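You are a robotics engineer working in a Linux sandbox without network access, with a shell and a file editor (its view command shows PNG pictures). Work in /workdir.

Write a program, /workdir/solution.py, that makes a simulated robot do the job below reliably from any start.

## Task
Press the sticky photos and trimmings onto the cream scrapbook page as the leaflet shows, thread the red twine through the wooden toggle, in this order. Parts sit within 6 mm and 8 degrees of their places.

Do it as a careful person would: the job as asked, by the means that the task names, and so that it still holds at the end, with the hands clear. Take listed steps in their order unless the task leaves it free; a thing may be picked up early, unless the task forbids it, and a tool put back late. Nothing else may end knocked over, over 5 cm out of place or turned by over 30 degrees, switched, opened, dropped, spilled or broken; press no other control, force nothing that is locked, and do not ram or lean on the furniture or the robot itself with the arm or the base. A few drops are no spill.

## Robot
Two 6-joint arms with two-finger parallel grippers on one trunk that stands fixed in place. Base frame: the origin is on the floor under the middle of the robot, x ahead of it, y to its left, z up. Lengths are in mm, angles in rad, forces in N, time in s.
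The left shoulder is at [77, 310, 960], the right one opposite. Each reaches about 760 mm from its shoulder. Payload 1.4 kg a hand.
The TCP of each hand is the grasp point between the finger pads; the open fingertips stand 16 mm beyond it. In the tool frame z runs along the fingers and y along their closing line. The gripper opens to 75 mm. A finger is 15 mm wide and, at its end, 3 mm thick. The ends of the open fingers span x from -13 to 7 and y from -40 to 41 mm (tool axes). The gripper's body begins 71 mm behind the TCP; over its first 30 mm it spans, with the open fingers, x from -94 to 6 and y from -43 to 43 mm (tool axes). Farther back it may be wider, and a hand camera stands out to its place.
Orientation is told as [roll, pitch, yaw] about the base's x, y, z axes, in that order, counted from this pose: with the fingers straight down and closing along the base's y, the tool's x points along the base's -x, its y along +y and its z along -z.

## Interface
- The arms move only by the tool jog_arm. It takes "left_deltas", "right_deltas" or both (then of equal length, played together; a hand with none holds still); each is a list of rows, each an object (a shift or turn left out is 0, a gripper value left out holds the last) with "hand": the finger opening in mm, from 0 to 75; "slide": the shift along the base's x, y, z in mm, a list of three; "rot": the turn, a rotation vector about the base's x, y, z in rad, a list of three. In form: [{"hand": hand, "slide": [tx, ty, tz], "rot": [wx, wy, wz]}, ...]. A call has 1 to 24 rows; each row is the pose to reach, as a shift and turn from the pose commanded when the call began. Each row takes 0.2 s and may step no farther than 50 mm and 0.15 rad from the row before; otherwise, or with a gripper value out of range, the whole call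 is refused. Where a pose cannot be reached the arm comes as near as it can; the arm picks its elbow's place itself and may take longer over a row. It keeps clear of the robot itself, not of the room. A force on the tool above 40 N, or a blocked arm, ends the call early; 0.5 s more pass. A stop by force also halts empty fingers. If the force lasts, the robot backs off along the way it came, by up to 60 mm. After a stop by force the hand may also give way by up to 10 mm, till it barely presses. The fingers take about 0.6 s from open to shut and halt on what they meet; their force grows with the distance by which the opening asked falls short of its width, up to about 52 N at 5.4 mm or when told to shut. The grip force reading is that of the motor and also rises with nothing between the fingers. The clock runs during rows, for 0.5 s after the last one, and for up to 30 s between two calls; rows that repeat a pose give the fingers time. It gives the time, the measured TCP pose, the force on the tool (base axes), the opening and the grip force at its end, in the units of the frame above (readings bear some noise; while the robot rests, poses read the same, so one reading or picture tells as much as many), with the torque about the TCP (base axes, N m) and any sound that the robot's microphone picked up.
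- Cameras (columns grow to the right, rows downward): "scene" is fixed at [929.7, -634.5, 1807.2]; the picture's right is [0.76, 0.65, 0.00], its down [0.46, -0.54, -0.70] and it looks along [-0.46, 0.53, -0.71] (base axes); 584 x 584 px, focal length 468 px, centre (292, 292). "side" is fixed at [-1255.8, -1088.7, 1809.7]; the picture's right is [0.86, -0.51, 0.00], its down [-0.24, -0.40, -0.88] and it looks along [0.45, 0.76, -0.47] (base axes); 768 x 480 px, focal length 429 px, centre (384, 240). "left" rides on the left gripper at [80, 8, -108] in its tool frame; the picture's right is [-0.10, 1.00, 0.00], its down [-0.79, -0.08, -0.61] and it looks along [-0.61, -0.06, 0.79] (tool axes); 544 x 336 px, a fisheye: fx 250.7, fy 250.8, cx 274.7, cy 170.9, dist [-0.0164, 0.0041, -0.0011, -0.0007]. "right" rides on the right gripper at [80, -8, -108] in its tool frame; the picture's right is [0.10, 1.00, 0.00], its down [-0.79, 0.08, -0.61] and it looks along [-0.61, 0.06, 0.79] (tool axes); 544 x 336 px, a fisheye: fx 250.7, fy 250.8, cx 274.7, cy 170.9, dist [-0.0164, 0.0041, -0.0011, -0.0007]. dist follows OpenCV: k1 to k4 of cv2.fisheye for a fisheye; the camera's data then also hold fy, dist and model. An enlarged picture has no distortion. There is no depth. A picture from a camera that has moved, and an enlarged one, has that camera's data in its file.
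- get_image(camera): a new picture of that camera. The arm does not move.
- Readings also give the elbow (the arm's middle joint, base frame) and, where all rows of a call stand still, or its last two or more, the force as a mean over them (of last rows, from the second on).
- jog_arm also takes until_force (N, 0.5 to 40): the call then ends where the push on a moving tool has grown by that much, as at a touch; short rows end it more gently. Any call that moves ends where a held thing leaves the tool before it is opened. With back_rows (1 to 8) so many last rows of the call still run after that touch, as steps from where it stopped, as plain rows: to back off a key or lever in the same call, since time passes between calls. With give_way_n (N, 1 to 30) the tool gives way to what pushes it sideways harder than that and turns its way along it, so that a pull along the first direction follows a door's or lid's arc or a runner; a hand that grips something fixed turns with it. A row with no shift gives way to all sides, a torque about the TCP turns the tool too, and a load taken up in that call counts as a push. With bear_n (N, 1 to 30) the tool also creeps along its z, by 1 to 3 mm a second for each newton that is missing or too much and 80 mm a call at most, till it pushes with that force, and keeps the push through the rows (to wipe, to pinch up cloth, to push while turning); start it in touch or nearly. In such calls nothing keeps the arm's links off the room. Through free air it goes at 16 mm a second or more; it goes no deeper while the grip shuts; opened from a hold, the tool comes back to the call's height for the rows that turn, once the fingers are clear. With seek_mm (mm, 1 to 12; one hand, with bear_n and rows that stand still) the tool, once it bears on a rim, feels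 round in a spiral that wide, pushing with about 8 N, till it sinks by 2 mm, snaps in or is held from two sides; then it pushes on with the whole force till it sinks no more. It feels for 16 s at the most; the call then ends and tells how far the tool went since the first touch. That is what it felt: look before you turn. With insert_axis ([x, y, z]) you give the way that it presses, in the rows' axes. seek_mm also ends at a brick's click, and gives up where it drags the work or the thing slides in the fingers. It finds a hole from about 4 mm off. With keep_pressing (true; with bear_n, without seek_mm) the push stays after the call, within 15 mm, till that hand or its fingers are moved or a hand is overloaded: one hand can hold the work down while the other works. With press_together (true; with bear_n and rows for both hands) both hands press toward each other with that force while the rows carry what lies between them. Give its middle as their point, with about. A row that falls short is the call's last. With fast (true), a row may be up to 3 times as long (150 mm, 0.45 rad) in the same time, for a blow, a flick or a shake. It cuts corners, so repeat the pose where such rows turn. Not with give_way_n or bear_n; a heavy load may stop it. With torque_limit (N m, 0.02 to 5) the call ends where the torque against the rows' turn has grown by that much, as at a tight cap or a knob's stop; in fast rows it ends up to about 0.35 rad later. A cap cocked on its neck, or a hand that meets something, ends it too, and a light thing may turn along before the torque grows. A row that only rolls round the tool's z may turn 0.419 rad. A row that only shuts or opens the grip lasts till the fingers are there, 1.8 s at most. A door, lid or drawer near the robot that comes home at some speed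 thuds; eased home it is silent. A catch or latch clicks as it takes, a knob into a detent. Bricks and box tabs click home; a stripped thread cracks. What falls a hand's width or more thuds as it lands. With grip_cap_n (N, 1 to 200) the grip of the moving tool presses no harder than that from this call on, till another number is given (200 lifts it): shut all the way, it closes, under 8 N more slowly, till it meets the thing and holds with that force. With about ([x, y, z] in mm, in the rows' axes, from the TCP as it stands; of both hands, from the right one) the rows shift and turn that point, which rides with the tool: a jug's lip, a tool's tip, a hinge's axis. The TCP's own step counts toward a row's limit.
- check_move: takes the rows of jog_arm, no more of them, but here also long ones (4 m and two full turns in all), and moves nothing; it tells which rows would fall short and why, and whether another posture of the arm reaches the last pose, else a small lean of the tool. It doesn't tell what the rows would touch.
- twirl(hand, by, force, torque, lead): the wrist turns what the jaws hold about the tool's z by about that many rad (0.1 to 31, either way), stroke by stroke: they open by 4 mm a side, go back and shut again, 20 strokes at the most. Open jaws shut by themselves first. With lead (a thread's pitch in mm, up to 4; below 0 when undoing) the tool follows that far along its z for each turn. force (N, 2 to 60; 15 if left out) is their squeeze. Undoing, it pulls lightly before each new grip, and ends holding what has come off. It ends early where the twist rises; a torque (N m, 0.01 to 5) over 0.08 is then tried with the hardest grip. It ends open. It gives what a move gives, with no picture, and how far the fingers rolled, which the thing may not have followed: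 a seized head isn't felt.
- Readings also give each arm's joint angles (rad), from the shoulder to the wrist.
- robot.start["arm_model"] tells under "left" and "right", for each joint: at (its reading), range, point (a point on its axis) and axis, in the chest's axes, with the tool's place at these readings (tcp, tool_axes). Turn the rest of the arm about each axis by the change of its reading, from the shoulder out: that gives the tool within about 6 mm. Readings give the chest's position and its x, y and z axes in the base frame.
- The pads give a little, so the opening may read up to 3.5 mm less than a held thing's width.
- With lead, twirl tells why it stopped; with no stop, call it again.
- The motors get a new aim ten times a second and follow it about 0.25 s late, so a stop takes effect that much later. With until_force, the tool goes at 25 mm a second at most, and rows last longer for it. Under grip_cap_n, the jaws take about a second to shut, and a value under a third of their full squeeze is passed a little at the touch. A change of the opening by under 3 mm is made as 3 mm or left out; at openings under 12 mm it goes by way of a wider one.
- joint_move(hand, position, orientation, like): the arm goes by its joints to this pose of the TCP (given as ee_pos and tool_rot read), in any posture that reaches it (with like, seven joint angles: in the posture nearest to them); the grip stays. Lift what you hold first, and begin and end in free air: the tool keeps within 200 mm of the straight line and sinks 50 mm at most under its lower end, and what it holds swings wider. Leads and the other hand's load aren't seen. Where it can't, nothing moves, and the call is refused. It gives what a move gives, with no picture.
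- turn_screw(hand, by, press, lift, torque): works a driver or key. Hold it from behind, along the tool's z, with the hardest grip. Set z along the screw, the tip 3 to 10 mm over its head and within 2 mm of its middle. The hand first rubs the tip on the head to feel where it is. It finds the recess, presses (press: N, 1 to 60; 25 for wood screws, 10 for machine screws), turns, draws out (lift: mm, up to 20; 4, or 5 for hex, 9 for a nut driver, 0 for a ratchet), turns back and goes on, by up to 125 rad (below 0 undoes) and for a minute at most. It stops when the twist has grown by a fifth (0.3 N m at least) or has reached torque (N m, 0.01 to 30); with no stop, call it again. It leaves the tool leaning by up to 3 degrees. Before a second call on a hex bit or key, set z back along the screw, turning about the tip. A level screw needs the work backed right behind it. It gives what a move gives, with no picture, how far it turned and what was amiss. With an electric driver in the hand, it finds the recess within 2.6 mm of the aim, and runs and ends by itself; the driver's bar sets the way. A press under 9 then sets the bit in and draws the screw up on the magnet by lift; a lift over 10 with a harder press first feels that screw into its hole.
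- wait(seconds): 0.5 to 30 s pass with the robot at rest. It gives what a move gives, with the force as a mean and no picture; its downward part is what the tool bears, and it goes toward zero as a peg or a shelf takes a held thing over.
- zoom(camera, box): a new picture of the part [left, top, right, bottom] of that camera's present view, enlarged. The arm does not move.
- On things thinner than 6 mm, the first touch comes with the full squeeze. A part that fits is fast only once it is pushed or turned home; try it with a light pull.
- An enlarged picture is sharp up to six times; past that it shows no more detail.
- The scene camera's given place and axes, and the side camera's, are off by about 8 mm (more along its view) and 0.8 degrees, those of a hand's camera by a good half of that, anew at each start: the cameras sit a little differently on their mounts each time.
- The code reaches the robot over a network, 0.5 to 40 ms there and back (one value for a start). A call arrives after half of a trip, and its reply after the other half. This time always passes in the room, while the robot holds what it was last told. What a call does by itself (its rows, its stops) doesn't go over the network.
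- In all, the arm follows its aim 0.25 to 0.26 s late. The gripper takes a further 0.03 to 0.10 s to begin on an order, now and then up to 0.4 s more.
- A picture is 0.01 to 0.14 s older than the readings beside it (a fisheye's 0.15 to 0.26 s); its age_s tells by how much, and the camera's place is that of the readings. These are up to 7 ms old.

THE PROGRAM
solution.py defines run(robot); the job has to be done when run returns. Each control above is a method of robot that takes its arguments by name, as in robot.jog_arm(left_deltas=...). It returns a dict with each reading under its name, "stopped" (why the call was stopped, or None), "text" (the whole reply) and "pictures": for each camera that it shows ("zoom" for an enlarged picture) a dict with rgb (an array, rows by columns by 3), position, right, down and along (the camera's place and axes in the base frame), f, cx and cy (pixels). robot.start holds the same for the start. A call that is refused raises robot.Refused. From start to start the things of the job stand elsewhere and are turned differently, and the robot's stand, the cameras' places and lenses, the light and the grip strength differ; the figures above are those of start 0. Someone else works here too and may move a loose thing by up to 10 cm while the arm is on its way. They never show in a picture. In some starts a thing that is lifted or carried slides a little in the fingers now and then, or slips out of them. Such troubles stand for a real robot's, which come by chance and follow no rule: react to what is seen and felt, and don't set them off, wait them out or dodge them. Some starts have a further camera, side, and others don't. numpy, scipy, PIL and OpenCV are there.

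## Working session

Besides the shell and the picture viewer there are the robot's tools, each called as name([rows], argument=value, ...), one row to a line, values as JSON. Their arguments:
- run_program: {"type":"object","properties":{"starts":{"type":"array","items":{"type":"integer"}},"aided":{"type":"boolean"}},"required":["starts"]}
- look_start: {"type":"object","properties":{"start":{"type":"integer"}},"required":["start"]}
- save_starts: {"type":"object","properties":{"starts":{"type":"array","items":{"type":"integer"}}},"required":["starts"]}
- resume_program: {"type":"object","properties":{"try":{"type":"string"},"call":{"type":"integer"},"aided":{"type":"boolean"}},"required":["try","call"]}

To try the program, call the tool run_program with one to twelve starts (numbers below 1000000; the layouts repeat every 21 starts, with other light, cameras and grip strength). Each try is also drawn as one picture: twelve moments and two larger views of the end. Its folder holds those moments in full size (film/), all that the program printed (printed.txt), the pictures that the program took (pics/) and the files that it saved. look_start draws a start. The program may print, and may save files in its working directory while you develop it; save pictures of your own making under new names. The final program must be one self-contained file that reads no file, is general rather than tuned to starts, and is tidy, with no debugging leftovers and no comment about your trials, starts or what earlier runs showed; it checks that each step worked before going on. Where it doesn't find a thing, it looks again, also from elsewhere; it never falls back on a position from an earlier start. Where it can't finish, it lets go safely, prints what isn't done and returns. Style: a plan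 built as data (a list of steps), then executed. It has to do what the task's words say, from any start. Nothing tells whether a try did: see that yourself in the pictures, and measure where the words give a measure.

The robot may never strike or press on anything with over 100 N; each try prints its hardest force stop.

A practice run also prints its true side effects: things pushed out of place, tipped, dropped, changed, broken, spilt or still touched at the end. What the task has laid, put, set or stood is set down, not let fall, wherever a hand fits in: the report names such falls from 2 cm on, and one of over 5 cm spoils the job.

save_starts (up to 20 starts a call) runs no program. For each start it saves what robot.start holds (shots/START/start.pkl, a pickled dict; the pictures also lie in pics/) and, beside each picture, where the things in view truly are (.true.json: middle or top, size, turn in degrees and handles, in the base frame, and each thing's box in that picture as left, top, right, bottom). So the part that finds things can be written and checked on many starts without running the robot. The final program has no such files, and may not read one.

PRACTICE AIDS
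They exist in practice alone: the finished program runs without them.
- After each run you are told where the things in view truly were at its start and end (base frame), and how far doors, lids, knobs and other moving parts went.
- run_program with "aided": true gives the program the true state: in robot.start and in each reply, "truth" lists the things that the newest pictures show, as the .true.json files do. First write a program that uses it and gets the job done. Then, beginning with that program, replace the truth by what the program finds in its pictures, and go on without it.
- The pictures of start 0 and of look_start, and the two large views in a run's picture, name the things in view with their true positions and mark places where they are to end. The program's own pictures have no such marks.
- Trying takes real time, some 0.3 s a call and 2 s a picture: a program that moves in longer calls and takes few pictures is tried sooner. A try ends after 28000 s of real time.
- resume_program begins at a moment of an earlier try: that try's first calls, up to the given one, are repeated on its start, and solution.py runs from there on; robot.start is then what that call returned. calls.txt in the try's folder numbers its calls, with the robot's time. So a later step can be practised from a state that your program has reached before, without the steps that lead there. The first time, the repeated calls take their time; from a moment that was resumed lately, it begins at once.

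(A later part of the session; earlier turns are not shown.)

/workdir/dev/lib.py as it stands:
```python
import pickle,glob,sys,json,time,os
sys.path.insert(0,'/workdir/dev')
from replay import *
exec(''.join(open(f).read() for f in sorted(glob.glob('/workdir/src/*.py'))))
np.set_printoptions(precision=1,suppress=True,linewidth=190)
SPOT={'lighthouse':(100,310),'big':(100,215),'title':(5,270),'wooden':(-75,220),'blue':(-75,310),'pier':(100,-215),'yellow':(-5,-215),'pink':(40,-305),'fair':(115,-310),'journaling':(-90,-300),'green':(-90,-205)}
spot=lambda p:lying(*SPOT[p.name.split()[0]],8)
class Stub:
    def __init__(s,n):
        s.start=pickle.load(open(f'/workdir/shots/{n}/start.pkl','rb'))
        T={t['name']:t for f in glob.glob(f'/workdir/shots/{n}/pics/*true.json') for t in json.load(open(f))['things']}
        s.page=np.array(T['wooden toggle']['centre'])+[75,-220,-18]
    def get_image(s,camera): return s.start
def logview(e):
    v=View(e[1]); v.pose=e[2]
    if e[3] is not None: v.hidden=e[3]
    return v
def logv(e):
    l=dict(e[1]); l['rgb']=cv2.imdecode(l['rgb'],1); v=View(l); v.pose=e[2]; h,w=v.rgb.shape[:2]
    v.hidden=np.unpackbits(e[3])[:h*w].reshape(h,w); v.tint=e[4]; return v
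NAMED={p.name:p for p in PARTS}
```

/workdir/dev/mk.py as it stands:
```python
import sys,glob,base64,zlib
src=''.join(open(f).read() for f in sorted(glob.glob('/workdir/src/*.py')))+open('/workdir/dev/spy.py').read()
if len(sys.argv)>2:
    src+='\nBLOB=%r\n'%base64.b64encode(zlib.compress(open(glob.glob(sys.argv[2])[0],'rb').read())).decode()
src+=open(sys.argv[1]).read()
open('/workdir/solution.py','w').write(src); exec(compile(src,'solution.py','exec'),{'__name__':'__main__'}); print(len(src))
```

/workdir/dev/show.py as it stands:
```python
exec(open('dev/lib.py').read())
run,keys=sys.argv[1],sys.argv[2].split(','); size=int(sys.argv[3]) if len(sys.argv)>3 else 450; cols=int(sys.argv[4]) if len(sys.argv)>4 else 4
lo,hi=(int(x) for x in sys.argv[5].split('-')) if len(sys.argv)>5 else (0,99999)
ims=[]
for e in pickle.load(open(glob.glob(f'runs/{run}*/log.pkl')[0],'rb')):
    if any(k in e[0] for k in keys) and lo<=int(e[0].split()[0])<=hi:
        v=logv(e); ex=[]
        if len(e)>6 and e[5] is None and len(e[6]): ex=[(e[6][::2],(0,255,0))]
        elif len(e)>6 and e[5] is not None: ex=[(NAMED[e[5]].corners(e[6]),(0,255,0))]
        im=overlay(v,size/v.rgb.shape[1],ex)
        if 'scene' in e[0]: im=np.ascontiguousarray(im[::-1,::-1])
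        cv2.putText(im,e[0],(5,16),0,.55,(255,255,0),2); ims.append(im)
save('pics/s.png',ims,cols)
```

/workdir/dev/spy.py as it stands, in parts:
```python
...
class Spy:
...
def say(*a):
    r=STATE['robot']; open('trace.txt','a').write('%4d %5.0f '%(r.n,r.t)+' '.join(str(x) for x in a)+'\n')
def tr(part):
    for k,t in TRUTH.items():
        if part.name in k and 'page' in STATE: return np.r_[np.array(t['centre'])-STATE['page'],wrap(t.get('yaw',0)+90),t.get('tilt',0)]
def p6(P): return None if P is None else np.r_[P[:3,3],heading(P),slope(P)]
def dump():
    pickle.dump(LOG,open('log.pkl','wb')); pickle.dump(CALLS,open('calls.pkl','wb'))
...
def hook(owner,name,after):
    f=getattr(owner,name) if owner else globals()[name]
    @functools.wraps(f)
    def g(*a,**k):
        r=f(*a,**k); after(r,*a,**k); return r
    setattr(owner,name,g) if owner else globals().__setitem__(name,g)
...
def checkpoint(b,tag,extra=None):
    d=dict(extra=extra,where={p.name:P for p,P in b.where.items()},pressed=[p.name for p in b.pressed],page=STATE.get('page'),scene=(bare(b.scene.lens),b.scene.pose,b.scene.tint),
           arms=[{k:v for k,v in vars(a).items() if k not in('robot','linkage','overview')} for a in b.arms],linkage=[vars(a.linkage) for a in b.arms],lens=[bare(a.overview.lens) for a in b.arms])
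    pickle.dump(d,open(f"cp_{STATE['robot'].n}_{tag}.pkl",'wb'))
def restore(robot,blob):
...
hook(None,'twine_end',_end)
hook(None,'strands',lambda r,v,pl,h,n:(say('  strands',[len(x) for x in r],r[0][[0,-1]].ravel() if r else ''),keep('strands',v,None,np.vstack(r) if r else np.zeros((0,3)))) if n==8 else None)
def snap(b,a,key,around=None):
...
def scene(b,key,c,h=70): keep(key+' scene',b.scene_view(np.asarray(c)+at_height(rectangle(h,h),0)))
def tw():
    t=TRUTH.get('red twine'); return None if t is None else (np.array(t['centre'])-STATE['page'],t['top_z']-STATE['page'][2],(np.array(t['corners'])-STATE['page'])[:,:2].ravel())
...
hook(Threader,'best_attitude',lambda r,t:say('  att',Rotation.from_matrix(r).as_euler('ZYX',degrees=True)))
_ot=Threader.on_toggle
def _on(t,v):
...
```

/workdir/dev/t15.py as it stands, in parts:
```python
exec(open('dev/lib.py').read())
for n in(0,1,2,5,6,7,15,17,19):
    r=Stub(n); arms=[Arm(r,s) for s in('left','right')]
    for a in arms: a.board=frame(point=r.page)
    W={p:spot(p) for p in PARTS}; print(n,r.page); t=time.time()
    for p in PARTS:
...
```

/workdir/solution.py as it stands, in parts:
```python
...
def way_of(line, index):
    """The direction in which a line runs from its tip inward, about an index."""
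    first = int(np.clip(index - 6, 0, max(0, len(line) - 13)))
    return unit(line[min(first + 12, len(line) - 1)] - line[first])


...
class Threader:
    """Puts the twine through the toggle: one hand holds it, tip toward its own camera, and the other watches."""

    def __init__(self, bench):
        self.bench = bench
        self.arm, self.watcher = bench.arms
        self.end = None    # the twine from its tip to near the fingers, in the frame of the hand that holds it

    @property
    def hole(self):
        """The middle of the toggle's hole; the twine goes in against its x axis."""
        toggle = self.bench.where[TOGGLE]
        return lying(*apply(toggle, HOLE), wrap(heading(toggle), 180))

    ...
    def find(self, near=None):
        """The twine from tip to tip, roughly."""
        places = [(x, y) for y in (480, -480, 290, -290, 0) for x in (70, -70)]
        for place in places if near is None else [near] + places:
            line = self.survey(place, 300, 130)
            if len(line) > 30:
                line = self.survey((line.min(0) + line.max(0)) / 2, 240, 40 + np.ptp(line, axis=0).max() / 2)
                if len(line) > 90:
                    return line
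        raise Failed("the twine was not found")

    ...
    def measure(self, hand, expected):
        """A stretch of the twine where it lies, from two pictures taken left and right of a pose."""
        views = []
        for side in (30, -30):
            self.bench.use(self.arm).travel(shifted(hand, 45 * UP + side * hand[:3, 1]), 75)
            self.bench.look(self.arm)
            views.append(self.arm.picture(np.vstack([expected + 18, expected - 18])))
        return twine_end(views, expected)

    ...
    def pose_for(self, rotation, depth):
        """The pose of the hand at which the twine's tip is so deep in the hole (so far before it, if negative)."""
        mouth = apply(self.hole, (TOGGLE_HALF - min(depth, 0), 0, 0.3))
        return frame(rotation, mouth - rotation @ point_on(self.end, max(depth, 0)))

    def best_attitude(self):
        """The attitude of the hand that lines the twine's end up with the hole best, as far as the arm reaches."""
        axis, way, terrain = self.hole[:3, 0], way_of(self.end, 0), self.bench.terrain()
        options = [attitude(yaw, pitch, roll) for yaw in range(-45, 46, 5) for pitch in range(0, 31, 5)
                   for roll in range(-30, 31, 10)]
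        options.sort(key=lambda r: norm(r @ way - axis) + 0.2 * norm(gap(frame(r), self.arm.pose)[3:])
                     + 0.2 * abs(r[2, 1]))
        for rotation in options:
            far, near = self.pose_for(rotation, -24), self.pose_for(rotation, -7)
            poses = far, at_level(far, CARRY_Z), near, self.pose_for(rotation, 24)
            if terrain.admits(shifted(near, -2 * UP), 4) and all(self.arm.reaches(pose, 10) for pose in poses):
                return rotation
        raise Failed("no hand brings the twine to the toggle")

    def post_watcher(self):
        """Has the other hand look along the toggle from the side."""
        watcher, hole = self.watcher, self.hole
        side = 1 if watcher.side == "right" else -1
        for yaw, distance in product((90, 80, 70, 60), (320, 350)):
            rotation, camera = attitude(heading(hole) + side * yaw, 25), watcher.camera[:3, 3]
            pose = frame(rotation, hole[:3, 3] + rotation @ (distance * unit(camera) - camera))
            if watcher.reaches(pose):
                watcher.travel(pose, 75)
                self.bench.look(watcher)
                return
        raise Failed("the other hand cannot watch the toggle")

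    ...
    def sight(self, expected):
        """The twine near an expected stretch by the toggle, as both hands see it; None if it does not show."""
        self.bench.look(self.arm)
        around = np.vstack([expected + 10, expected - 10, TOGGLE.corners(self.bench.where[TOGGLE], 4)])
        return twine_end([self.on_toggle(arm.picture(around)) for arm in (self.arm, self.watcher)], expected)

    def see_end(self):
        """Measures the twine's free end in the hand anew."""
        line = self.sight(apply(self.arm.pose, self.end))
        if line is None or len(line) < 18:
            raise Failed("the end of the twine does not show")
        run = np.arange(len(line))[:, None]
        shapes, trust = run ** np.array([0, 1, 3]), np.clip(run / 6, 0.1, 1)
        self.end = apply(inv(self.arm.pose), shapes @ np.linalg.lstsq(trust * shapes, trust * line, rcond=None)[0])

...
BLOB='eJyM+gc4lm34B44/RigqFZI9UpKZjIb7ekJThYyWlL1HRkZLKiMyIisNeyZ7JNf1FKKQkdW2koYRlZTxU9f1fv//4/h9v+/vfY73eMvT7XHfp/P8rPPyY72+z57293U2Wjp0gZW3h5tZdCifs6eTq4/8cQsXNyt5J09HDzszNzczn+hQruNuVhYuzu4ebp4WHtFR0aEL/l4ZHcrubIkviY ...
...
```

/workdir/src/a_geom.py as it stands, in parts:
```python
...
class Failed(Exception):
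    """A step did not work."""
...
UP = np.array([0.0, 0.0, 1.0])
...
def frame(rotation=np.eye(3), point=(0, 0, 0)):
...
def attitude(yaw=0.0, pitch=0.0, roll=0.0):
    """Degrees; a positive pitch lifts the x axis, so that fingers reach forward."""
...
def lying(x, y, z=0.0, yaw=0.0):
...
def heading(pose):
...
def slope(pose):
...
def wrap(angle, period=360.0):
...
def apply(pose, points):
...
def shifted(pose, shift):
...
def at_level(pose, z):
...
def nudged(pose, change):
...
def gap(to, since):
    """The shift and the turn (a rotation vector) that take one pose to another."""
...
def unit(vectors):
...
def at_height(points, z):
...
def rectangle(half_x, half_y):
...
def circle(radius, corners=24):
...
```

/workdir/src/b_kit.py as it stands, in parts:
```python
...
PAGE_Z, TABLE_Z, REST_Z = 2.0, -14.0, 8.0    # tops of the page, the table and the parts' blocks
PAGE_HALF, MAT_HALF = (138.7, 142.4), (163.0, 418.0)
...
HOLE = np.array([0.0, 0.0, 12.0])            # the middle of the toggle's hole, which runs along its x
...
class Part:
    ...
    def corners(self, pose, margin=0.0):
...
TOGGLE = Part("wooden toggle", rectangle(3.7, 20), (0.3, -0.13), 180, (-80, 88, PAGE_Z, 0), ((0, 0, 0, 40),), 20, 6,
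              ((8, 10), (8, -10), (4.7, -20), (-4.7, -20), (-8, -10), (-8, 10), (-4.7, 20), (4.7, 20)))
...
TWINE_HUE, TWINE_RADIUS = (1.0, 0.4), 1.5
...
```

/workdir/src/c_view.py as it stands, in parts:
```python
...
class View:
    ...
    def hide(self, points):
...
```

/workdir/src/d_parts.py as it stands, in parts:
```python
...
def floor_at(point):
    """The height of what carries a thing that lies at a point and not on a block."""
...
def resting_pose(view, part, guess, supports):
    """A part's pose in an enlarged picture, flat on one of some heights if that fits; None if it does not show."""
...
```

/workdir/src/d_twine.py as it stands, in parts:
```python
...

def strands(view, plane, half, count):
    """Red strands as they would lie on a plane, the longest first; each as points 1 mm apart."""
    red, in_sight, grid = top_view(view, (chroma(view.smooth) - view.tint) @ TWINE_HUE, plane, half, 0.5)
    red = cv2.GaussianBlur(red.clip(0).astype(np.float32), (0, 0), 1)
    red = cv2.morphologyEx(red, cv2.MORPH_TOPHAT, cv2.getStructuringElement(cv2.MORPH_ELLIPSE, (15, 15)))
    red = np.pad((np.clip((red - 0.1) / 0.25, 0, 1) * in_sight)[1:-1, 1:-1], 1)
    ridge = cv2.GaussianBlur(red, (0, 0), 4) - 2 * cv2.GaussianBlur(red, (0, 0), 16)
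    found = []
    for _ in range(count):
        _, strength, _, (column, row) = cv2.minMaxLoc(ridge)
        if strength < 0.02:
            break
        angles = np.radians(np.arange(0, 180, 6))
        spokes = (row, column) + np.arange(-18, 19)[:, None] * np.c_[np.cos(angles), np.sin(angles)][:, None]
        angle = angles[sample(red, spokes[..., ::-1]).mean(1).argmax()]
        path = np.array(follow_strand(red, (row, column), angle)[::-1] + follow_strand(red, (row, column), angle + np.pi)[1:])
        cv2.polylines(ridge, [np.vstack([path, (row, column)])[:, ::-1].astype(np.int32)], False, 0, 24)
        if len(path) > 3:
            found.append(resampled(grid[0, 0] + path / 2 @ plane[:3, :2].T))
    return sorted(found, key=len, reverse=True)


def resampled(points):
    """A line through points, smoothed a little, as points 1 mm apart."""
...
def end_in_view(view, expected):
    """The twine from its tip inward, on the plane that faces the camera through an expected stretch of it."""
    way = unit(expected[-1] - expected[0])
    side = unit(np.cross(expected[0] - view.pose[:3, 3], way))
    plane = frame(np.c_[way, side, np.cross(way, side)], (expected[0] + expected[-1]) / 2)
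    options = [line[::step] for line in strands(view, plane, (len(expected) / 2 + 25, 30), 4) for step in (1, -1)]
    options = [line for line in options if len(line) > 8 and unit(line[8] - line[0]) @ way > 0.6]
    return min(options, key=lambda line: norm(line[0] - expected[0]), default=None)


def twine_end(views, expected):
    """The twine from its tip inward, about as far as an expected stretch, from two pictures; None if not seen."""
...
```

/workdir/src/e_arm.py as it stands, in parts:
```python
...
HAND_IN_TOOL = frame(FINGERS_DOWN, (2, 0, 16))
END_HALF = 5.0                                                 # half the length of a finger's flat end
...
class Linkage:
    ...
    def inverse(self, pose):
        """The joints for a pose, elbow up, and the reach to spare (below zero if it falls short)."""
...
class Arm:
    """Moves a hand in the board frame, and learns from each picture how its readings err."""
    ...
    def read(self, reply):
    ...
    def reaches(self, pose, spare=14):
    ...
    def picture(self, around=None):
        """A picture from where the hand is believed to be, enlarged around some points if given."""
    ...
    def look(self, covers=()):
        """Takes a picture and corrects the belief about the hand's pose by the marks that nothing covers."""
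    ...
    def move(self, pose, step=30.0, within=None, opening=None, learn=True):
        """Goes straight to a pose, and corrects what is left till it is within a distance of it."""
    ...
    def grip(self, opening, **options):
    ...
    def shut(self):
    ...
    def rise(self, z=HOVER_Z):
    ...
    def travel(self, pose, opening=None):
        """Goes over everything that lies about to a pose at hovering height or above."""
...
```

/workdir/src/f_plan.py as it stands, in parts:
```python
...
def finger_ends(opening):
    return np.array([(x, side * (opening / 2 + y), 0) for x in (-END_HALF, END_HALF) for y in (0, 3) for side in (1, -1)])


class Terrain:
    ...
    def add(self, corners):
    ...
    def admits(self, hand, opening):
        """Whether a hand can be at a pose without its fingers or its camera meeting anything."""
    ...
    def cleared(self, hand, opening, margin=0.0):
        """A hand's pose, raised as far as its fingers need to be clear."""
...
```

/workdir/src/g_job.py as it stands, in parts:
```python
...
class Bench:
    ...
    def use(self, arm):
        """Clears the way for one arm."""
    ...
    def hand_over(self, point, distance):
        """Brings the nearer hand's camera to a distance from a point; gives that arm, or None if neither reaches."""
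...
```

View /workdir/pics/s.png

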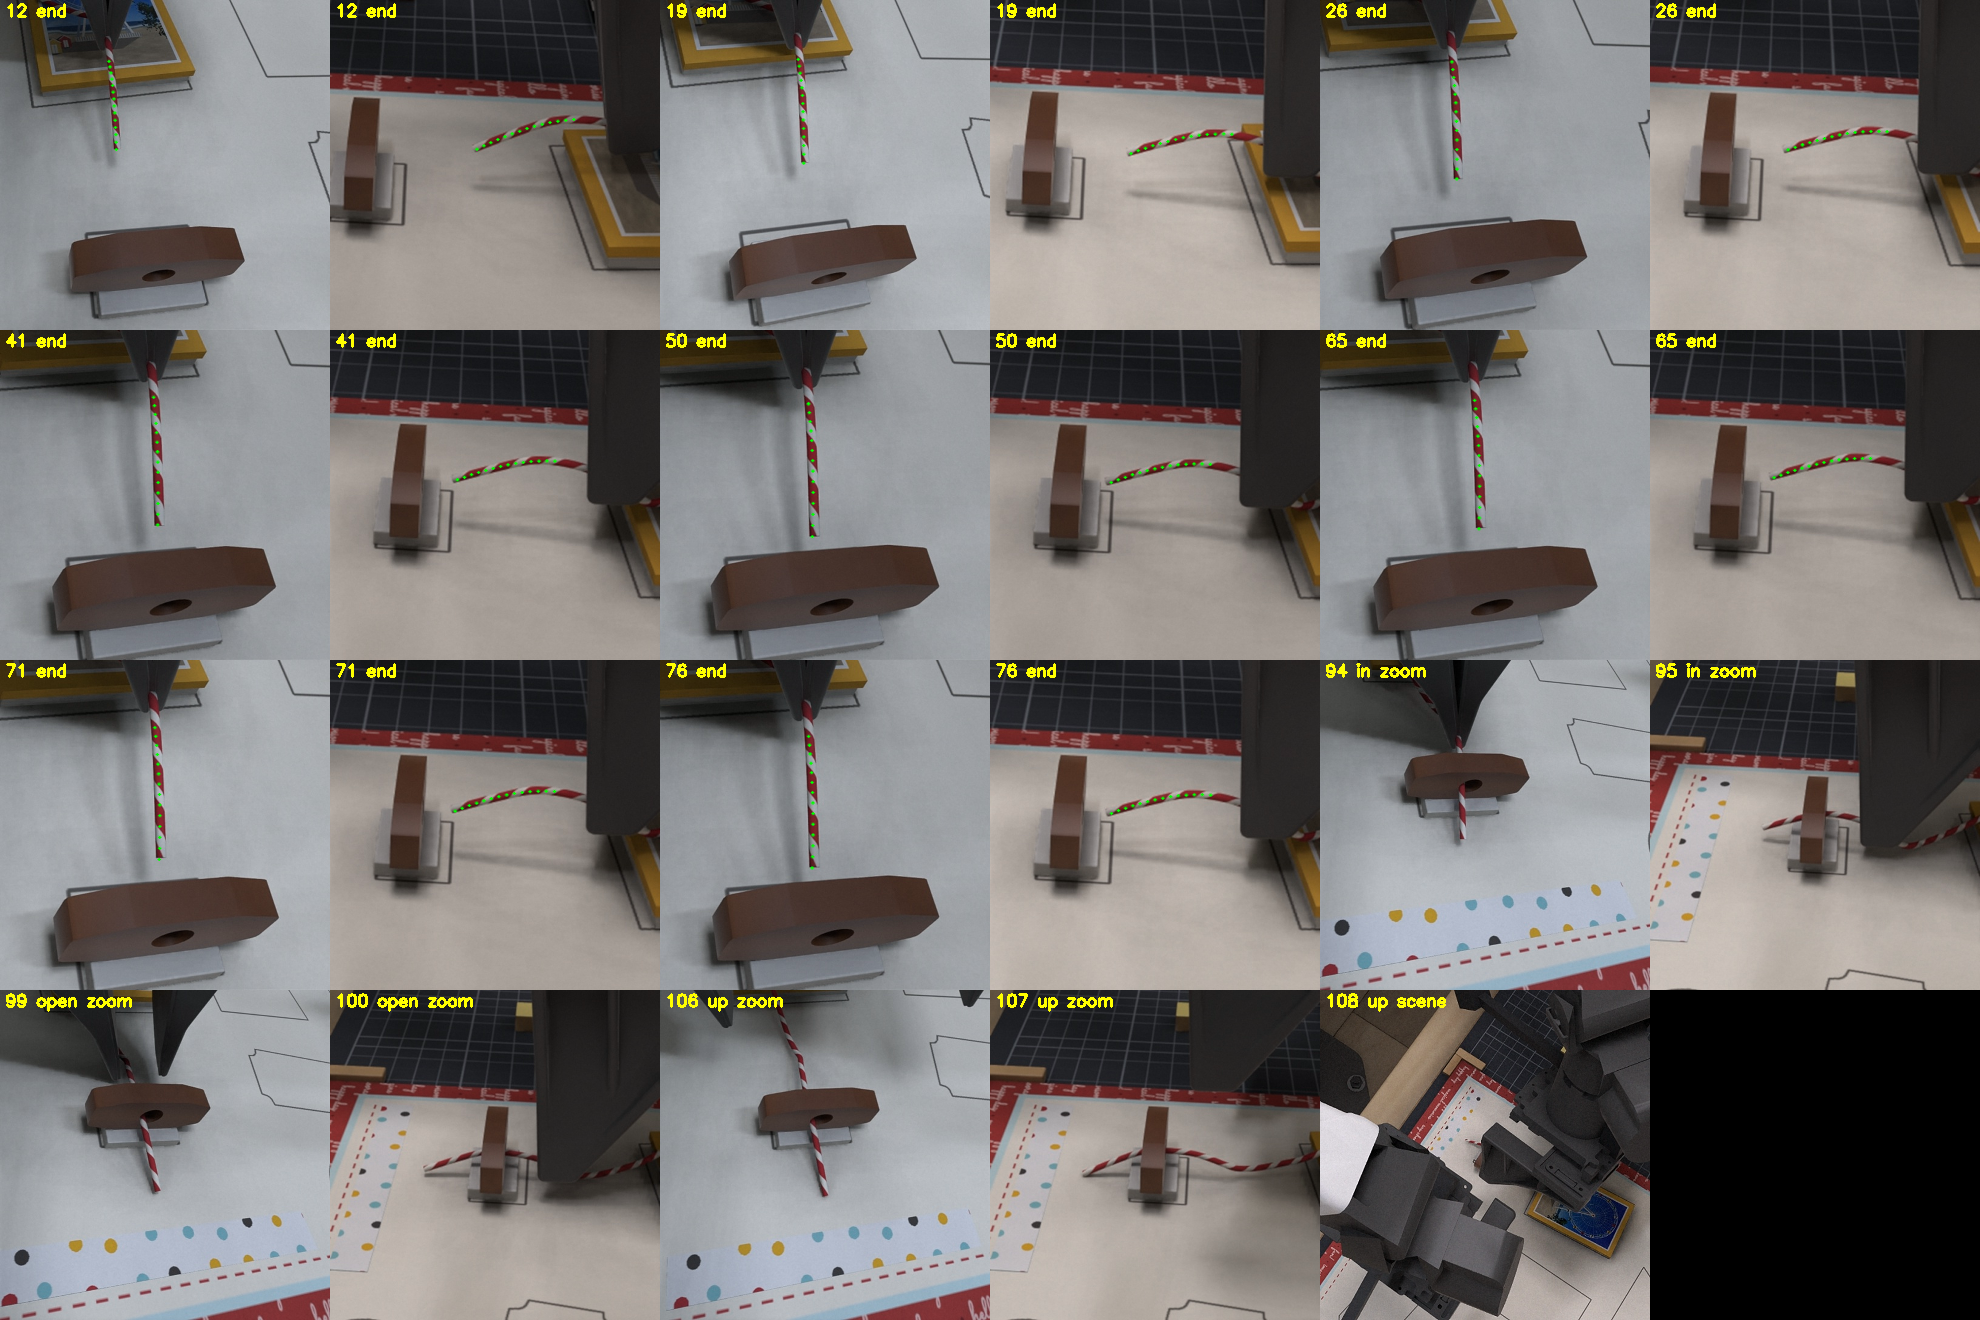

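```bash
cd /workdir && cat > dev/t25.py <<'E'
exec(open('dev/lib.py').read())
r=Stub(4); a=Arm(r,'left')
C=pickle.load(open('runs/029_start4/calls.pkl','rb'))
cp=pickle.load(open('runs/025_start4/cp_176_took.pkl','rb')); cmd=cp['arms'][0]['command']; print(cp['arms'][0]['droop']*1e3)
j0=None
for n,k,kw,rep in C:
    if k=='jog_arm' and 'left_deltas' in kw:
        row=kw['left_deltas'][-1]; tool=cmd@inv(HAND_IN_TOOL); cmd=nudged(tool,np.r_[row['slide'],row['rot']])@HAND_IN_TOOL
    if 'left_ee_pos' in rep and k=='wait' and 24<n<92:
        a.read(rep); c=a.linkage.inverse(cmd)[0]
        if j0 is None: j0=a.joints
        print(n,'cmd',(c-j0)*1e3,'got',(a.joints-j0)*1e3,'lag',(c-a.joints)*1e3,a.reading[:3,3])
E
python dev/t25.py
```

```text
[-0.3  3.3  3.2 -3.3  2.5  1. ]
28 cmd [  3.4 -16.4  -0.4  -5.9  -1.2   0.9] got [0. 0. 0. 0. 0. 0.] lag [  3.4 -16.4  -0.4  -5.9  -1.2   0.9] [459.3 -47.9 770. ]
30 cmd [  1.8  14.2 -14.6  -1.8  -0.5   2.1] got [  0.   -0.4   3.7 -10.2  -1.   -1.3] lag [  1.8  14.6 -18.4   8.4   0.5   3.4] [460.4 -48.8 769.5]
32 cmd [  1.8  15.  -18.3   2.1  -1.5   0.9] got [ 0.1  0.2  2.1 -9.2 -1.  -1.2] lag [  1.7  14.8 -20.5  11.3  -0.5   2.1] [460.5 -48.9 769.6]
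34 cmd [  1.8  15.6 -21.4   5.8  -1.5   0.9] got [ 0.2  0.  -4.  -6.7 -1.1 -0.3] lag [  1.6  15.6 -17.4  12.5  -0.4   1.2] [461.5 -49.7 771.3]
36 cmd [  1.9  16.3 -22.    8.5  -1.6   1.9] got [ 0.3  0.3 -4.6 -6.5 -1.  -0.1] lag [  1.6  16.  -17.4  15.   -0.5   2. ] [461.5 -49.8 771.3]
38 cmd [  2.1  16.8 -15.4  11.1  -1.5   2. ] got [ -0.8   4.6 -11.6   3.6  -2.8  -0.5] lag [ 2.9 12.2 -3.8  7.5  1.3  2.6] [460.8 -49.  770.9]
43 cmd [ -1.3 -16.5  -4.3  -1.   -3.3   1.6] got [-2.1  1.2 -7.9  1.6 -2.  -1.1] lag [  0.8 -17.7   3.6  -2.6  -1.3   2.7] [461.4 -48.3 771.6]
45 cmd [  1.9 -17.2  -1.   -2.6  -2.5   1. ] got [ 0.1  1.3 -2.4  0.3 -2.  -0.6] lag [  1.7 -18.5   1.4  -2.9  -0.5   1.6] [459.4 -48.4 770.1]
47 cmd [ -1.9 -17.8  -0.   -3.6  -2.5   1.5] got [-1.6 -0.6  1.8 -2.  -1.9 -0.3] lag [ -0.3 -17.2  -1.8  -1.6  -0.6   1.9] [459.7 -47.5 770. ]
52 cmd [ -2.6 -19.9  -5.2   0.7  -2.4   1.8] got [-2.7 -0.3 -0.  -0.2 -2.2 -1.4] lag [  0.  -19.5  -5.1   0.9  -0.2   3.2] [460.1 -47.1 770.3]
54 cmd [ -1.3 -20.6  -7.   -3.7  -2.7   0.7] got [-3.9 -1.1 -1.8 -2.3 -1.9 -0.9] lag [  2.6 -19.5  -5.1  -1.5  -0.8   1.7] [461.6 -47.3 771.2]
55 cmd [ -1.3 -20.6  -7.   -3.7  -2.7   0.7] got [-3.3  1.2 -5.6 -0.5 -2.3 -2.3] lag [  2.  -21.8  -1.4  -3.3  -0.4   3. ] [461.6 -47.7 771. ]
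56 cmd [ -1.3 -20.6  -7.   -3.7  -2.7   0.7] got [-3.3  1.1 -5.7 -0.2 -2.3 -2.3] lag [  2.  -21.7  -1.2  -3.5  -0.4   3. ] [461.6 -47.7 771.1]
58 cmd [  0.5 -21.9  -0.3  -4.5  -2.8  -0.2] got [-1.1 -4.1  2.4 -8.9 -1.2 -0.6] lag [  1.6 -17.9  -2.7   4.4  -1.6   0.4] [461.4 -48.8 771.7]
60 cmd [ -3.    8.9 -13.2   6.3  -1.7   1.6] got [-2.4 -3.6 -2.3  3.5 -1.2 -1.4] lag [ -0.6  12.5 -10.9   2.7  -0.5   2.9] [460.4 -47.3 772.4]
62 cmd [-1.5  9.6 -0.3 -3.9 -1.7  0.7] got [-2.  -3.1  0.9 -2.9 -1.9 -1. ] lag [ 0.5 12.7 -1.2 -0.9  0.2  1.8] [460.7 -47.9 771.5]
67 cmd [-4.  10.9 -5.9 -0.4 -2.4  1.1] got [-3.3 -0.5 -1.4 -2.9 -2.3 -2.3] lag [-0.7 11.4 -4.5  2.5 -0.2  3.4] [461.3 -47.5 770.8]
68 cmd [-4.  10.9 -5.9 -0.4 -2.4  1.1] got [-3.4 -0.  -2.4 -2.4 -2.3 -2.4] lag [-0.6 10.9 -3.5  2.  -0.1  3.5] [461.4 -47.5 770.8]
73 cmd [ -5.5 -19.6  -0.1   0.1  -2.8  -0.3] got [-4.9 -1.9  3.7 -4.  -1.3 -1.9] lag [ -0.5 -17.7  -3.8   4.1  -1.5   1.6] [461.  -46.1 770.1]
78 cmd [  2.2 -42.3  40.1 -24.1  -1.9  10.1] got [  0.6 -19.5  30.1 -13.4  -0.7   0.6] lag [  1.6 -22.8  10.  -10.7  -1.2   9.5] [457.  -46.9 772.1]
80 cmd [ -1.  -44.1  44.9 -27.8  -1.2   4.1] got [ -1.9 -27.9  46.1 -25.   -1.   -1.2] lag [  0.9 -16.2  -1.2  -2.8  -0.2   5.3] [457.4 -45.6 772.3]
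82 cmd [  2.9 -12.6  31.3 -18.9  -1.5  11.5] got [ -1.7 -26.3  43.3 -20.7  -2.1   3.7] lag [  4.5  13.7 -12.    1.8   0.6   7.8] [456.7 -45.8 772.3]
84 cmd [  3.6 -11.7  30.8 -27.7  -2.6   7.3] got [ -0.  -26.1  41.8 -25.9  -2.1   2.9] lag [  3.7  14.4 -11.   -1.8  -0.5   4.4] [457.6 -47.3 772.7]
86 cmd [  2.  -10.8  36.6 -18.4  -2.6   6.5] got [ -1.2 -19.8  34.5 -13.7  -2.7   2.4] lag [ 3.3  9.   2.1 -4.7  0.1  4.1] [456.4 -45.8 771.2]
88 cmd [  9.7 -64.6  93.9 -60.4   0.2  10.9] got [  5.2 -47.2  90.7 -55.8  -0.8   3.9] lag [  4.5 -17.4   3.2  -4.6   1.    7. ] [452.4 -46.9 770.8]
90 cmd [  19.7  -96.3  174.9 -109.5    2.    19.7] got [  16.1  -78.3  174.  -107.9    0.5   14.1] lag [  3.6 -17.9   0.8  -1.6   1.5   5.7] [441.8 -46.6 765.5]
```

```bash
cd /workdir && python - <<'E'
def sub(f,a,b):
    s=open(f).read(); assert s.count(a)==1,(f,a,s.count(a)); open(f,'w').write(s.replace(a,b))
sub('src/f_plan.py','''    return np.array([(x, side * (opening / 2 + y), 0) for x in (-END_HALF, END_HALF) for y in (0, 3) for side in (1, -1)])
''','''    corners = (-END_HALF, 0), (END_HALF, 0), (END_HALF + 6, 6)
    return np.array([(x, side * (opening / 2 + y), z) for x, z in corners for y in (0, 3) for side in (1, -1)])
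''')
sub('src/d_twine.py','''def strands(view, plane, half, count):
    """Red strands as they would lie on a plane, the longest first; each as points 1 mm apart."""
''','''def strands(view, plane, half, count, faintest):
    """Strands redder than a level, as they would lie on a plane, the longest first; each as points 1 mm apart."""
''')
sub('src/d_twine.py','(red - 0.1) / 0.25','(red - faintest) / 0.25')
sub('src/d_twine.py','''    options = [line[::step] for line in strands(view, plane, (len(expected) / 2 + 25, 30), 4) for step in (1, -1)]
''','''    options = [line[::step] for line in strands(view, plane, (len(expected) / 2 + 25, 30), 4, 0.3) for step in (1, -1)]
''')
E
cat > src/h_twine.py <<'E'


# ---------------------------------------------------------------- the twine

FREE_END, THROUGH = 42, 58    # how far from its tip the twine is held, and how far it is to stand out of the toggle
TWINE_JAWS, CARRY_Z = 16, 38
TOGGLE_HALF = TOGGLE.outline[0, 0]


def point_on(line, length):
    """The point of a line so far from its tip, going straight on beyond its ends."""
    index = int(np.clip(length, 0, len(line) - 1))
    return line[index] + (length - index) * way_of(line, index)


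def way_of(line, index):
    """The direction in which a line runs from its tip inward, about an index."""
    first = int(np.clip(index - 6, 0, max(0, len(line) - 13)))
    return unit(line[min(first + 12, len(line) - 1)] - line[first])


def compass(way):
    return np.degrees(np.arctan2(way[1], way[0]))


class Threader:
    """Puts the twine through the toggle: one hand holds it, tip toward its own camera, and the other watches."""

    def __init__(self, bench):
        self.bench = bench
        self.arm, self.watcher = bench.arms
        self.end = None    # the twine from its tip to near the fingers, in the frame of the hand that holds it

    @property
    def hole(self):
        """The middle of the toggle's hole; the twine goes in against its x axis."""
        toggle = self.bench.where[TOGGLE]
        return lying(*apply(toggle, HOLE), wrap(heading(toggle), 180))

    def without_red(self, view, margin):
        """Hides the page's red border and the red parts in a picture."""
        for part, pose in self.bench.where.items():
            if np.dot(part.colour, TWINE_HUE) > 0.3:
                view.hide(part.corners(pose, margin))
        inner, outer = (at_height(rectangle(*np.add(PAGE_HALF, out)), PAGE_Z) for out in (-margin, 14 + margin))
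        for side in range(4):
            view.hide(np.vstack([inner[[side - 1, side]], outer[[side - 1, side]]]))
        return view

    # -- finding and taking it

    def survey(self, point, distance, half):
        """The longest red strand about a point."""
        point = np.array([*point[:2], floor_at(np.asarray(point)) + 5])
        arm = self.bench.hand_over(point, distance)
        if arm is None:
            return []
        self.bench.look(arm)
        view = self.without_red(arm.picture(point + at_height(half * circle(1, 8), 0)), 3)
        return next(iter(strands(view, lying(*point), half, 8, 0.12)), [])

    def find(self, near=None):
        """The twine from tip to tip, roughly."""
        places = [(x, y) for y in (480, -480, 290, -290, 0) for x in (70, -70)]
        for place in places if near is None else [near] + places:
            line = self.survey(place, 300, 130)
            if len(line) > 30:
                line = self.survey((line.min(0) + line.max(0)) / 2, 240, 40 + np.ptp(line, axis=0).max() / 2)
                if len(line) > 90:
                    return line
        raise Failed("the twine was not found")

    def pinch_pose(self, arm, line, length, least_pitch):
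        """The most upright pose in which a hand has a point of the twine between its fingertips, or None."""
        terrain, yaw = self.bench.terrain(), compass(way_of(line, length))
        for pitch in range(least_pitch, 36, 5):
            hand = terrain.cleared(frame(attitude(yaw, pitch), point_on(line, length) - 3 * UP), TWINE_JAWS, -0.5)
            if arm.reaches(hand) and arm.reaches(shifted(hand, 45 * UP), 8):
                return hand
        return None

    def measure(self, hand, expected):
        """A stretch of the twine where it lies, from two pictures taken left and right of a pose."""
        views = []
        for side in (30, -30):
            self.bench.use(self.arm).travel(shifted(hand, 45 * UP + side * hand[:3, 1]), 75)
            self.bench.look(self.arm)
            views.append(self.without_red(self.arm.picture(np.vstack([expected + 18, expected - 18])), 1.5))
        return twine_end(views, expected)

    def pinch(self, arm, hand):
        arm.move(shifted(hand, 28 * UP), opening=TWINE_JAWS)
        self.bench.look(arm)
        arm.move(shifted(hand, 10 * UP), step=10, within=2)
        arm.move(hand, step=5, within=2)
        arm.shut()

    def take(self, near=None):
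        line = self.find(near)
        self.arm, self.watcher = sorted(self.bench.arms, key=lambda arm: arm.distance(line.mean(0)))
        ends = [line[::step][:FREE_END + 12] for step in (1, -1)]
        end = min(ends, key=lambda end: abs(compass(end[-1] - end[0])) + 0.5 * norm(end[0] - self.hole[:3, 3]))
        end = self.measure(self.pinch_pose(self.arm, end, FREE_END, 15), end)
        self.pinch(self.arm, self.pinch_pose(self.arm, end, FREE_END, 15))
        self.end = apply(inv(self.arm.pose), end[:FREE_END - 8])

    # -- bringing it into the hole

    def pose_for(self, rotation, depth):
        """The pose of the hand at which the twine's tip is so deep in the hole (so far before it, if negative)."""
        mouth = apply(self.hole, (TOGGLE_HALF - min(depth, 0), 0, 0.3))
        return frame(rotation, mouth - rotation @ point_on(self.end, max(depth, 0)))

    def best_attitude(self):
        """The attitude of the hand that lines the twine's end up with the hole best, as far as the arm reaches."""
        axis, way, terrain = self.hole[:3, 0], way_of(self.end, 0), self.bench.terrain()
        options = [attitude(*angles) for angles in product(range(-45, 46, 5), range(0, 31, 5), range(-30, 31, 10))]
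        options.sort(key=lambda rotation: norm(rotation @ way - axis) + 0.2 * abs(rotation[2, 1])
                     + 0.2 * norm(rotation - self.arm.pose[:3, :3]) / np.sqrt(2))
        for rotation in options:
            far, near, deep = (self.pose_for(rotation, depth) for depth in (-24, -4, 24))
            if terrain.admits(shifted(near, -2 * UP), 4):
                if all(self.arm.reaches(pose, 10) for pose in (far, at_level(far, CARRY_Z), near, deep)):
                    return rotation
        raise Failed("no hand brings the twine to the toggle")

    def carry(self):
        arm = self.arm
        arm.move(at_level(arm.pose, CARRY_Z), step=8, learn=False)
        hand = self.bench.terrain().cleared(self.pose_for(self.best_attitude(), -24), 4, 8)
        arm.move(at_level(hand, CARRY_Z), step=12)
        arm.move(hand, step=6)

    def post_watcher(self):
        """Has the other hand look along the toggle from the side."""
        watcher, hole = self.watcher, self.hole
        side = 1 if watcher.side == "right" else -1
        for yaw, distance in product((90, 80, 70, 60), (320, 350)):
            rotation, camera = attitude(heading(hole) + side * yaw, 25), watcher.camera[:3, 3]
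            pose = frame(rotation, hole[:3, 3] + rotation @ (distance * unit(camera) - camera))
            if watcher.reaches(pose):
                watcher.travel(pose, 75)
                self.bench.look(watcher)
                return
        raise Failed("the other hand cannot watch the toggle")

    def sight(self, expected):
        """The twine near an expected stretch by the toggle, as both hands see it; None if it does not show."""
        bench = self.bench
        bench.look(self.arm)
        around = np.vstack([expected + 10, expected - 10, TOGGLE.corners(bench.where[TOGGLE], 4)])
        views = [arm.picture(around) for arm in (self.arm, self.watcher)]
        toggle = resting_pose(views[0], TOGGLE, bench.where[TOGGLE], [PAGE_Z])
        if toggle is not None:
            bench.where[TOGGLE] = toggle
        return twine_end([self.without_red(view, 1.5) for view in views], expected)

    def see_end(self):
        """Measures the twine's free end in the hand anew."""
        line = self.sight(apply(self.arm.pose, self.end))
        if line is None or len(line) < 18:
            raise Failed("the end of the twine does not show")
        run = np.arange(len(line))[:, None]
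        shapes, trust = run ** np.array([0, 1, 3]), np.clip(run / 6, 0.1, 1)
        self.end = apply(inv(self.arm.pose), shapes @ np.linalg.lstsq(trust * shapes, trust * line, rcond=None)[0])

    def line_up(self):
        """Brings the tip to the hole's mouth. The joints settle well only if they go on the same way, so it
        corrects while it advances, and backs off if that was not enough."""
        arm, terrain = self.arm, self.bench.terrain()
        self.see_end()
        rotation = self.best_attitude()
        for allowed in (1.2, 1.2, 1.5, 1.5, 2):
            for lead in (18, 13, 9, 5.5, 2.5):
                arm.move(terrain.cleared(self.pose_for(rotation, -lead), 4, 1), step=2.5)
                if lead == 9:
                    self.see_end()
            if norm(gap(self.pose_for(arm.pose[:3, :3], -2.5), arm.pose)[:3] @ self.hole[:3, 1:3]) < allowed:
                break
        return rotation

    def insert(self):
        """Pushes the tip into the hole; False if it does not come out on the far side."""
        arm, terrain, rotation = self.arm, self.bench.terrain(), self.line_up()
        deepest = int(norm(self.end[0])) - 14
        for depth in (3, 10, deepest):
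            arm.move(terrain.cleared(self.pose_for(rotation, depth), 4, 2), step=2.5)
        out = int(deepest - 2 * TOGGLE_HALF)
        line = self.sight(apply(arm.pose, self.end[:out]))
        if line is None:
            return False
        line = apply(inv(self.hole), line)
        return line[0, 0] < -12 and norm(point_on(line, -TOGGLE_HALF - line[0, 0])[1:]) < 5.5

    # -- feeding it through

    def both_sides(self, arm):
        """The twine on the near side of the toggle and on the far side, each from the toggle outward."""
        hole = self.hole
        poses = (hole @ frame(attitude(0, pitch, roll), (10, 0, 50))
                 for pitch in range(0, 31, 5) for roll in (0, 15, -15))
        self.bench.use(arm).travel(next(pose for pose in poses if arm.reaches(pose, 6)), 75)
        self.bench.look(arm)
        view = self.without_red(arm.picture(apply(hole, at_height(rectangle(70, 40), -8))), 1.5)
        lines = [line[::step] for line in strands(view, hole @ lying(0, 0, -8), 90, 6, 0.25) for step in (1, -1)]
        sides = []
        for side in (1, -1):
            start = apply(hole, (side * 8, 0, -8))
            runs = [line[norm(line - start, axis=1).argmin():] for line in lines]
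            runs = [run for run in runs if len(run) > 6 and norm(run[0] - start) < 11
                    and side * way_of(run, 0) @ hole[:3, 0] > 0.4]
            run = max(runs, key=len, default=None)
            sides.append([] if run is None else resampled(np.vstack([apply(hole, (side * TOGGLE_HALF, 0, -8)), run[3:]])))
        return sides

    def feed(self):
        """Pushes the twine on through the toggle, stroke by stroke."""
        arm, terrain = min(self.bench.arms, key=lambda arm: arm.distance(self.hole[:3, 3])), self.bench.terrain()
        for _ in range(7):
            near, far = self.both_sides(arm)
            if len(far) >= THROUGH:
                return
            if not (len(far) and len(near) > 20):
                raise Failed("the twine does not run through the toggle")
            near[:, 2] = PAGE_Z + TWINE_RADIUS
            options = (self.pinch_pose(arm, near, length, 5) for length in range(40, 23, -2))
            hand = next(hand for hand in options if hand is not None and hand[2, 3] < PAGE_Z + 2)
            self.pinch(arm, hand)
            level = frame(attitude(-heading(hand)) @ hand[:3, :3])
            arm.move(self.hole @ shifted(level, (TOGGLE_HALF + 12 + 0.3 * slope(hand), 0, -5)), step=3)
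            arm.grip(TWINE_JAWS)
E
python - <<'E'
s=open('/workdir/dev/spy.py').read()
s=s[:s.index('_ot=Threader.on_toggle')]
s=s.replace("hook(None,'strands',lambda r,v,pl,h,n:","hook(None,'strands',lambda r,v,pl,h,n,f:").replace("if n==8 else","if n>4 else")
s+='''
hook(Threader,'line_up',lambda r,t:say('  lined',apply(inv(t.hole)@t.arm.pose,t.end[0])))
hook(Threader,'insert',lambda r,t:say('  inserted',r,p6(t.arm.pose),tw(),tr(TOGGLE)))
hook(Threader,'both_sides',lambda r,t,a:say('  sides',[len(x) for x in r],[x[[0,len(x)//2,-1],:2].ravel() for x in r if len(x)],tw(),tr(TOGGLE)))
hook(Threader,'pinch',lambda r,t,a,h:say('  pinch',p6(h),'got',p6(a.pose),a.opening,a.force))
'''
open('/workdir/dev/spy.py','w').write(s)
E
cat > dev/x6.py <<'E'
def run(robot):
    robot=Spy(robot)
    try:
        b=restore(robot,BLOB); t=Threader(b); t.end=STATE['extra']; a=t.arm; w=t.watcher
        t.carry(); t.post_watcher(); t.insert(); a.grip(TWINE_JAWS); a.rise(); checkpoint(b,'in',t.end)
        t.feed(); b.use(None); scene(b,'up',t.hole[:3,3],110)
    except Exception: say(traceback.format_exc()); print(traceback.format_exc())
    finally: dump()
E
python dev/mk.py dev/x6.py 'runs/025_start4/cp_176*'; python dev/t15.py > /tmp/t15.txt; grep -c "no hand" /tmp/t15.txt; head -27 /tmp/t15.txt
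```

```text
109012
0
0 [ 495. -120.  754.]
    lighthou l hold(1,0,0) p20 l0 z28 -> (-85,105,0) r hold(0,0,0) p0 l0 z2 | press r 0
    pier pho r hold(1,0,0) p15 l0 z9 | press r 5
    big whee l hold(1,0,0) p25 l0 z15 | press r 15
    fair tic r hold(1,0,0) p25 l0 z9 | press r 0
    journali r hold(0,2,90) p0 l0 z15 | press r 0
    yellow s r hold(2,-2,18) p20 l0 z9 | press r 20
    pink hea r hold(9,0,0) p35 l0 z9 | press l 35
    title ba l hold(0,0,-90) p0 l0 z28 -> (-115,60,0) r hold(0,1,90) p20 l10 z9 | press r 25
    wooden t l hold(0,0,0) p5 l0 z2 | press r 0
    blue but r hold(2,1,25) p35 l0 z22 | press r 0
    green bu r hold(0,0,0) p0 l0 z16 | press r 0
1.67258620262146
1 [ 495. -170.  754.]
    lighthou l hold(1,0,0) p20 l0 z28 -> (-85,105,0) r hold(0,0,0) p0 l0 z2 | press r 0
    pier pho r hold(1,0,0) p20 l0 z9 | press r 0
    big whee l hold(2,0,0) p35 l0 z15 | press r 10
    fair tic r hold(1,0,0) p25 l0 z9 | press r 0
    journali r hold(0,2,90) p0 l0 z15 | press r 0
    yellow s r hold(2,-2,18) p20 l0 z9 | press r 20
    pink hea r hold(8,0,0) p30 l0 z9 | press r 30
    title ba r hold(0,-23,90) p35 l5 z9 | press r 20
    wooden t r hold(1,0,0) p10 l0 z2 | press r 0
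    blue but r hold(1,1,25) p25 l0 z22 | press r 0
    green bu r hold(0,0,0) p0 l0 z16 | press r 0
0.967789888381958
2 [ 445. -120.  754.]
```

resume_program(try="025_start4", call=176, aided=true)

```text
start 4: the program ran to its end; ended at 217 s after 12 calls; force stops 0; side effects: sp twine is still touched; picture: runs/030_start4/film.png
truly, at the start (base frame, mm): big wheel photo middle [595.0, 95.0, 766.0], turned -90.0 degrees; pier photo middle [595.0, -335.0, 766.0], turned -90.0 degrees; lighthouse photo middle [595.0, 190.0, 766.0], turned -90.0 degrees; title banner middle [500.0, 150.0, 766.0], turned -90.0 degrees; journaling tag middle [405.0, -420.0, 766.0], turned -90.0 degrees; fair ticket middle [610.0, -430.0, 766.0], turned -90.0 degrees; pink heart middle [534.0, -425.0, 766.0], turned -90.0 degrees; yellow star middle [492.0, -335.0, 766.0], turned -90.0 degrees; stitched green button middle [405.0, -325.0, 766.0], turned -90.0 degrees; stitched blue button middle [420.0, 190.0, 766.0], turned -90.0 degrees; wooden toggle middle [420.0, 100.0, 772.0], turned -90.0 degrees; red twine middle [612.0, 362.0, 745.0]; scrapbook page middle [495.0, -120.0, 755.0], turned -90.0 degrees; black project board middle [495.0, -120.0, 751.0], turned -90.0 degrees
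truly, at the end (base frame, mm): big wheel photo middle [511.0, -30.0, 759.0], turned -84.0 degrees; pier photo middle [595.0, -335.0, 766.0], turned -90.0 degrees; lighthouse photo middle [595.0, 190.0, 766.0], turned -90.0 degrees; title banner middle [500.0, 150.0, 766.0], turned -90.0 degrees; journaling tag middle [405.0, -420.0, 766.0], turned -90.0 degrees; fair ticket middle [610.0, -430.0, 766.0], turned -90.0 degrees; pink heart middle [534.0, -425.0, 766.0], turned -90.0 degrees; yellow star middle [492.0, -335.0, 766.0], turned -90.0 degrees; stitched green button middle [405.0, -325.0, 766.0], turned -90.0 degrees; stitched blue button middle [420.0, 190.0, 766.0], turned -90.0 degrees; wooden toggle middle [413.0, -32.0, 766.0], turned -90.0 degrees; red twine middle [501.0, 32.0, 764.0]; scrapbook page middle [495.0, -120.0, 755.0], turned -90.0 degrees; black project board middle [495.0, -120.0, 751.0], turned -90.0 degrees; page leaflet middle [855.0, -76.0, 873.0], turned -109.0 degrees
Traceback (most recent call last):
  File "solution.py", line 1611, in run
    t.carry(); t.post_watcher(); t.insert(); a.grip(TWINE_JAWS); a.rise(); checkpoint(b,'in',t.end)
                                 ~~~~~~~~^^
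  File "solution.py", line 1549, in g
    r=f(*a,**k); after(r,*a,**k); return r
  File "solution.py", line 1463, in insert
    arm, terrain, rotation = self.arm, self.bench.terrain(), self.line_up()
                                                             ~~~~~~~~~~~~^^
  File "solution.py", line 1549, in g
    r=f(*a,**k); after(r,*a,**k); return r
  File "solution.py", line 1450, in line_up
    self.see_end()
    ~~~~~~~~~~~~^^
  File "solution.py", line 1549, in g
    r=f(*a,**k); after(r,*a,**k); return r
  File "solution.py", line 1441, in see_end
    raise Failed("the end of the twine does not show")
<run_path>.Failed: the end of the twine does not show
```

```bash
cd /workdir; cat runs/030_start4/trace.txt | cut -c1-260 | head -62; python dev/show.py 030 zoom,scene,end,strands 390 5
```

```text
   1   200   att [  5.   0. -20.]
  12   217   rest wooden toggle [-81.2  87.5  -0.5   0.    1. ] true [-82.  88.  12.   0.   0.]
  12   217   end (14, array([-49.6,  93.1,  23.8, -43.1,  94.6,  25.6, -37.4,  95.5,  27.1])) exp [-54.5  91.2  24.5 -21.9  94.7  26.1]
  12   217 Traceback (most recent call last):
  File "solution.py", line 1611, in run
    t.carry(); t.post_watcher(); t.insert(); a.grip(TWINE_JAWS); a.rise(); checkpoint(b,'in',t.end)
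                                 ~~~~~~~~^^
  File "solution.py", line 1549, in g
    r=f(*a,**k); after(r,*a,**k); return r
  File "solution.py", line 1463, in insert
    arm, terrain, rotation = self.arm, self.bench.terrain(), self.line_up()
                                                             ~~~~~~~~~~~~^^
  File "solution.py", line 1549, in g
    r=f(*a,**k); after(r,*a,**k); return r
  File "solution.py", line 1450, in line_up
    self.see_end()
    ~~~~~~~~~~~~^^
  File "solution.py", line 1549, in g
    r=f(*a,**k); after(r,*a,**k); return r
  File "solution.py", line 1441, in see_end
    raise Failed("the end of the twine does not show")
<run_path>.Failed: the end of the twine does not show
```

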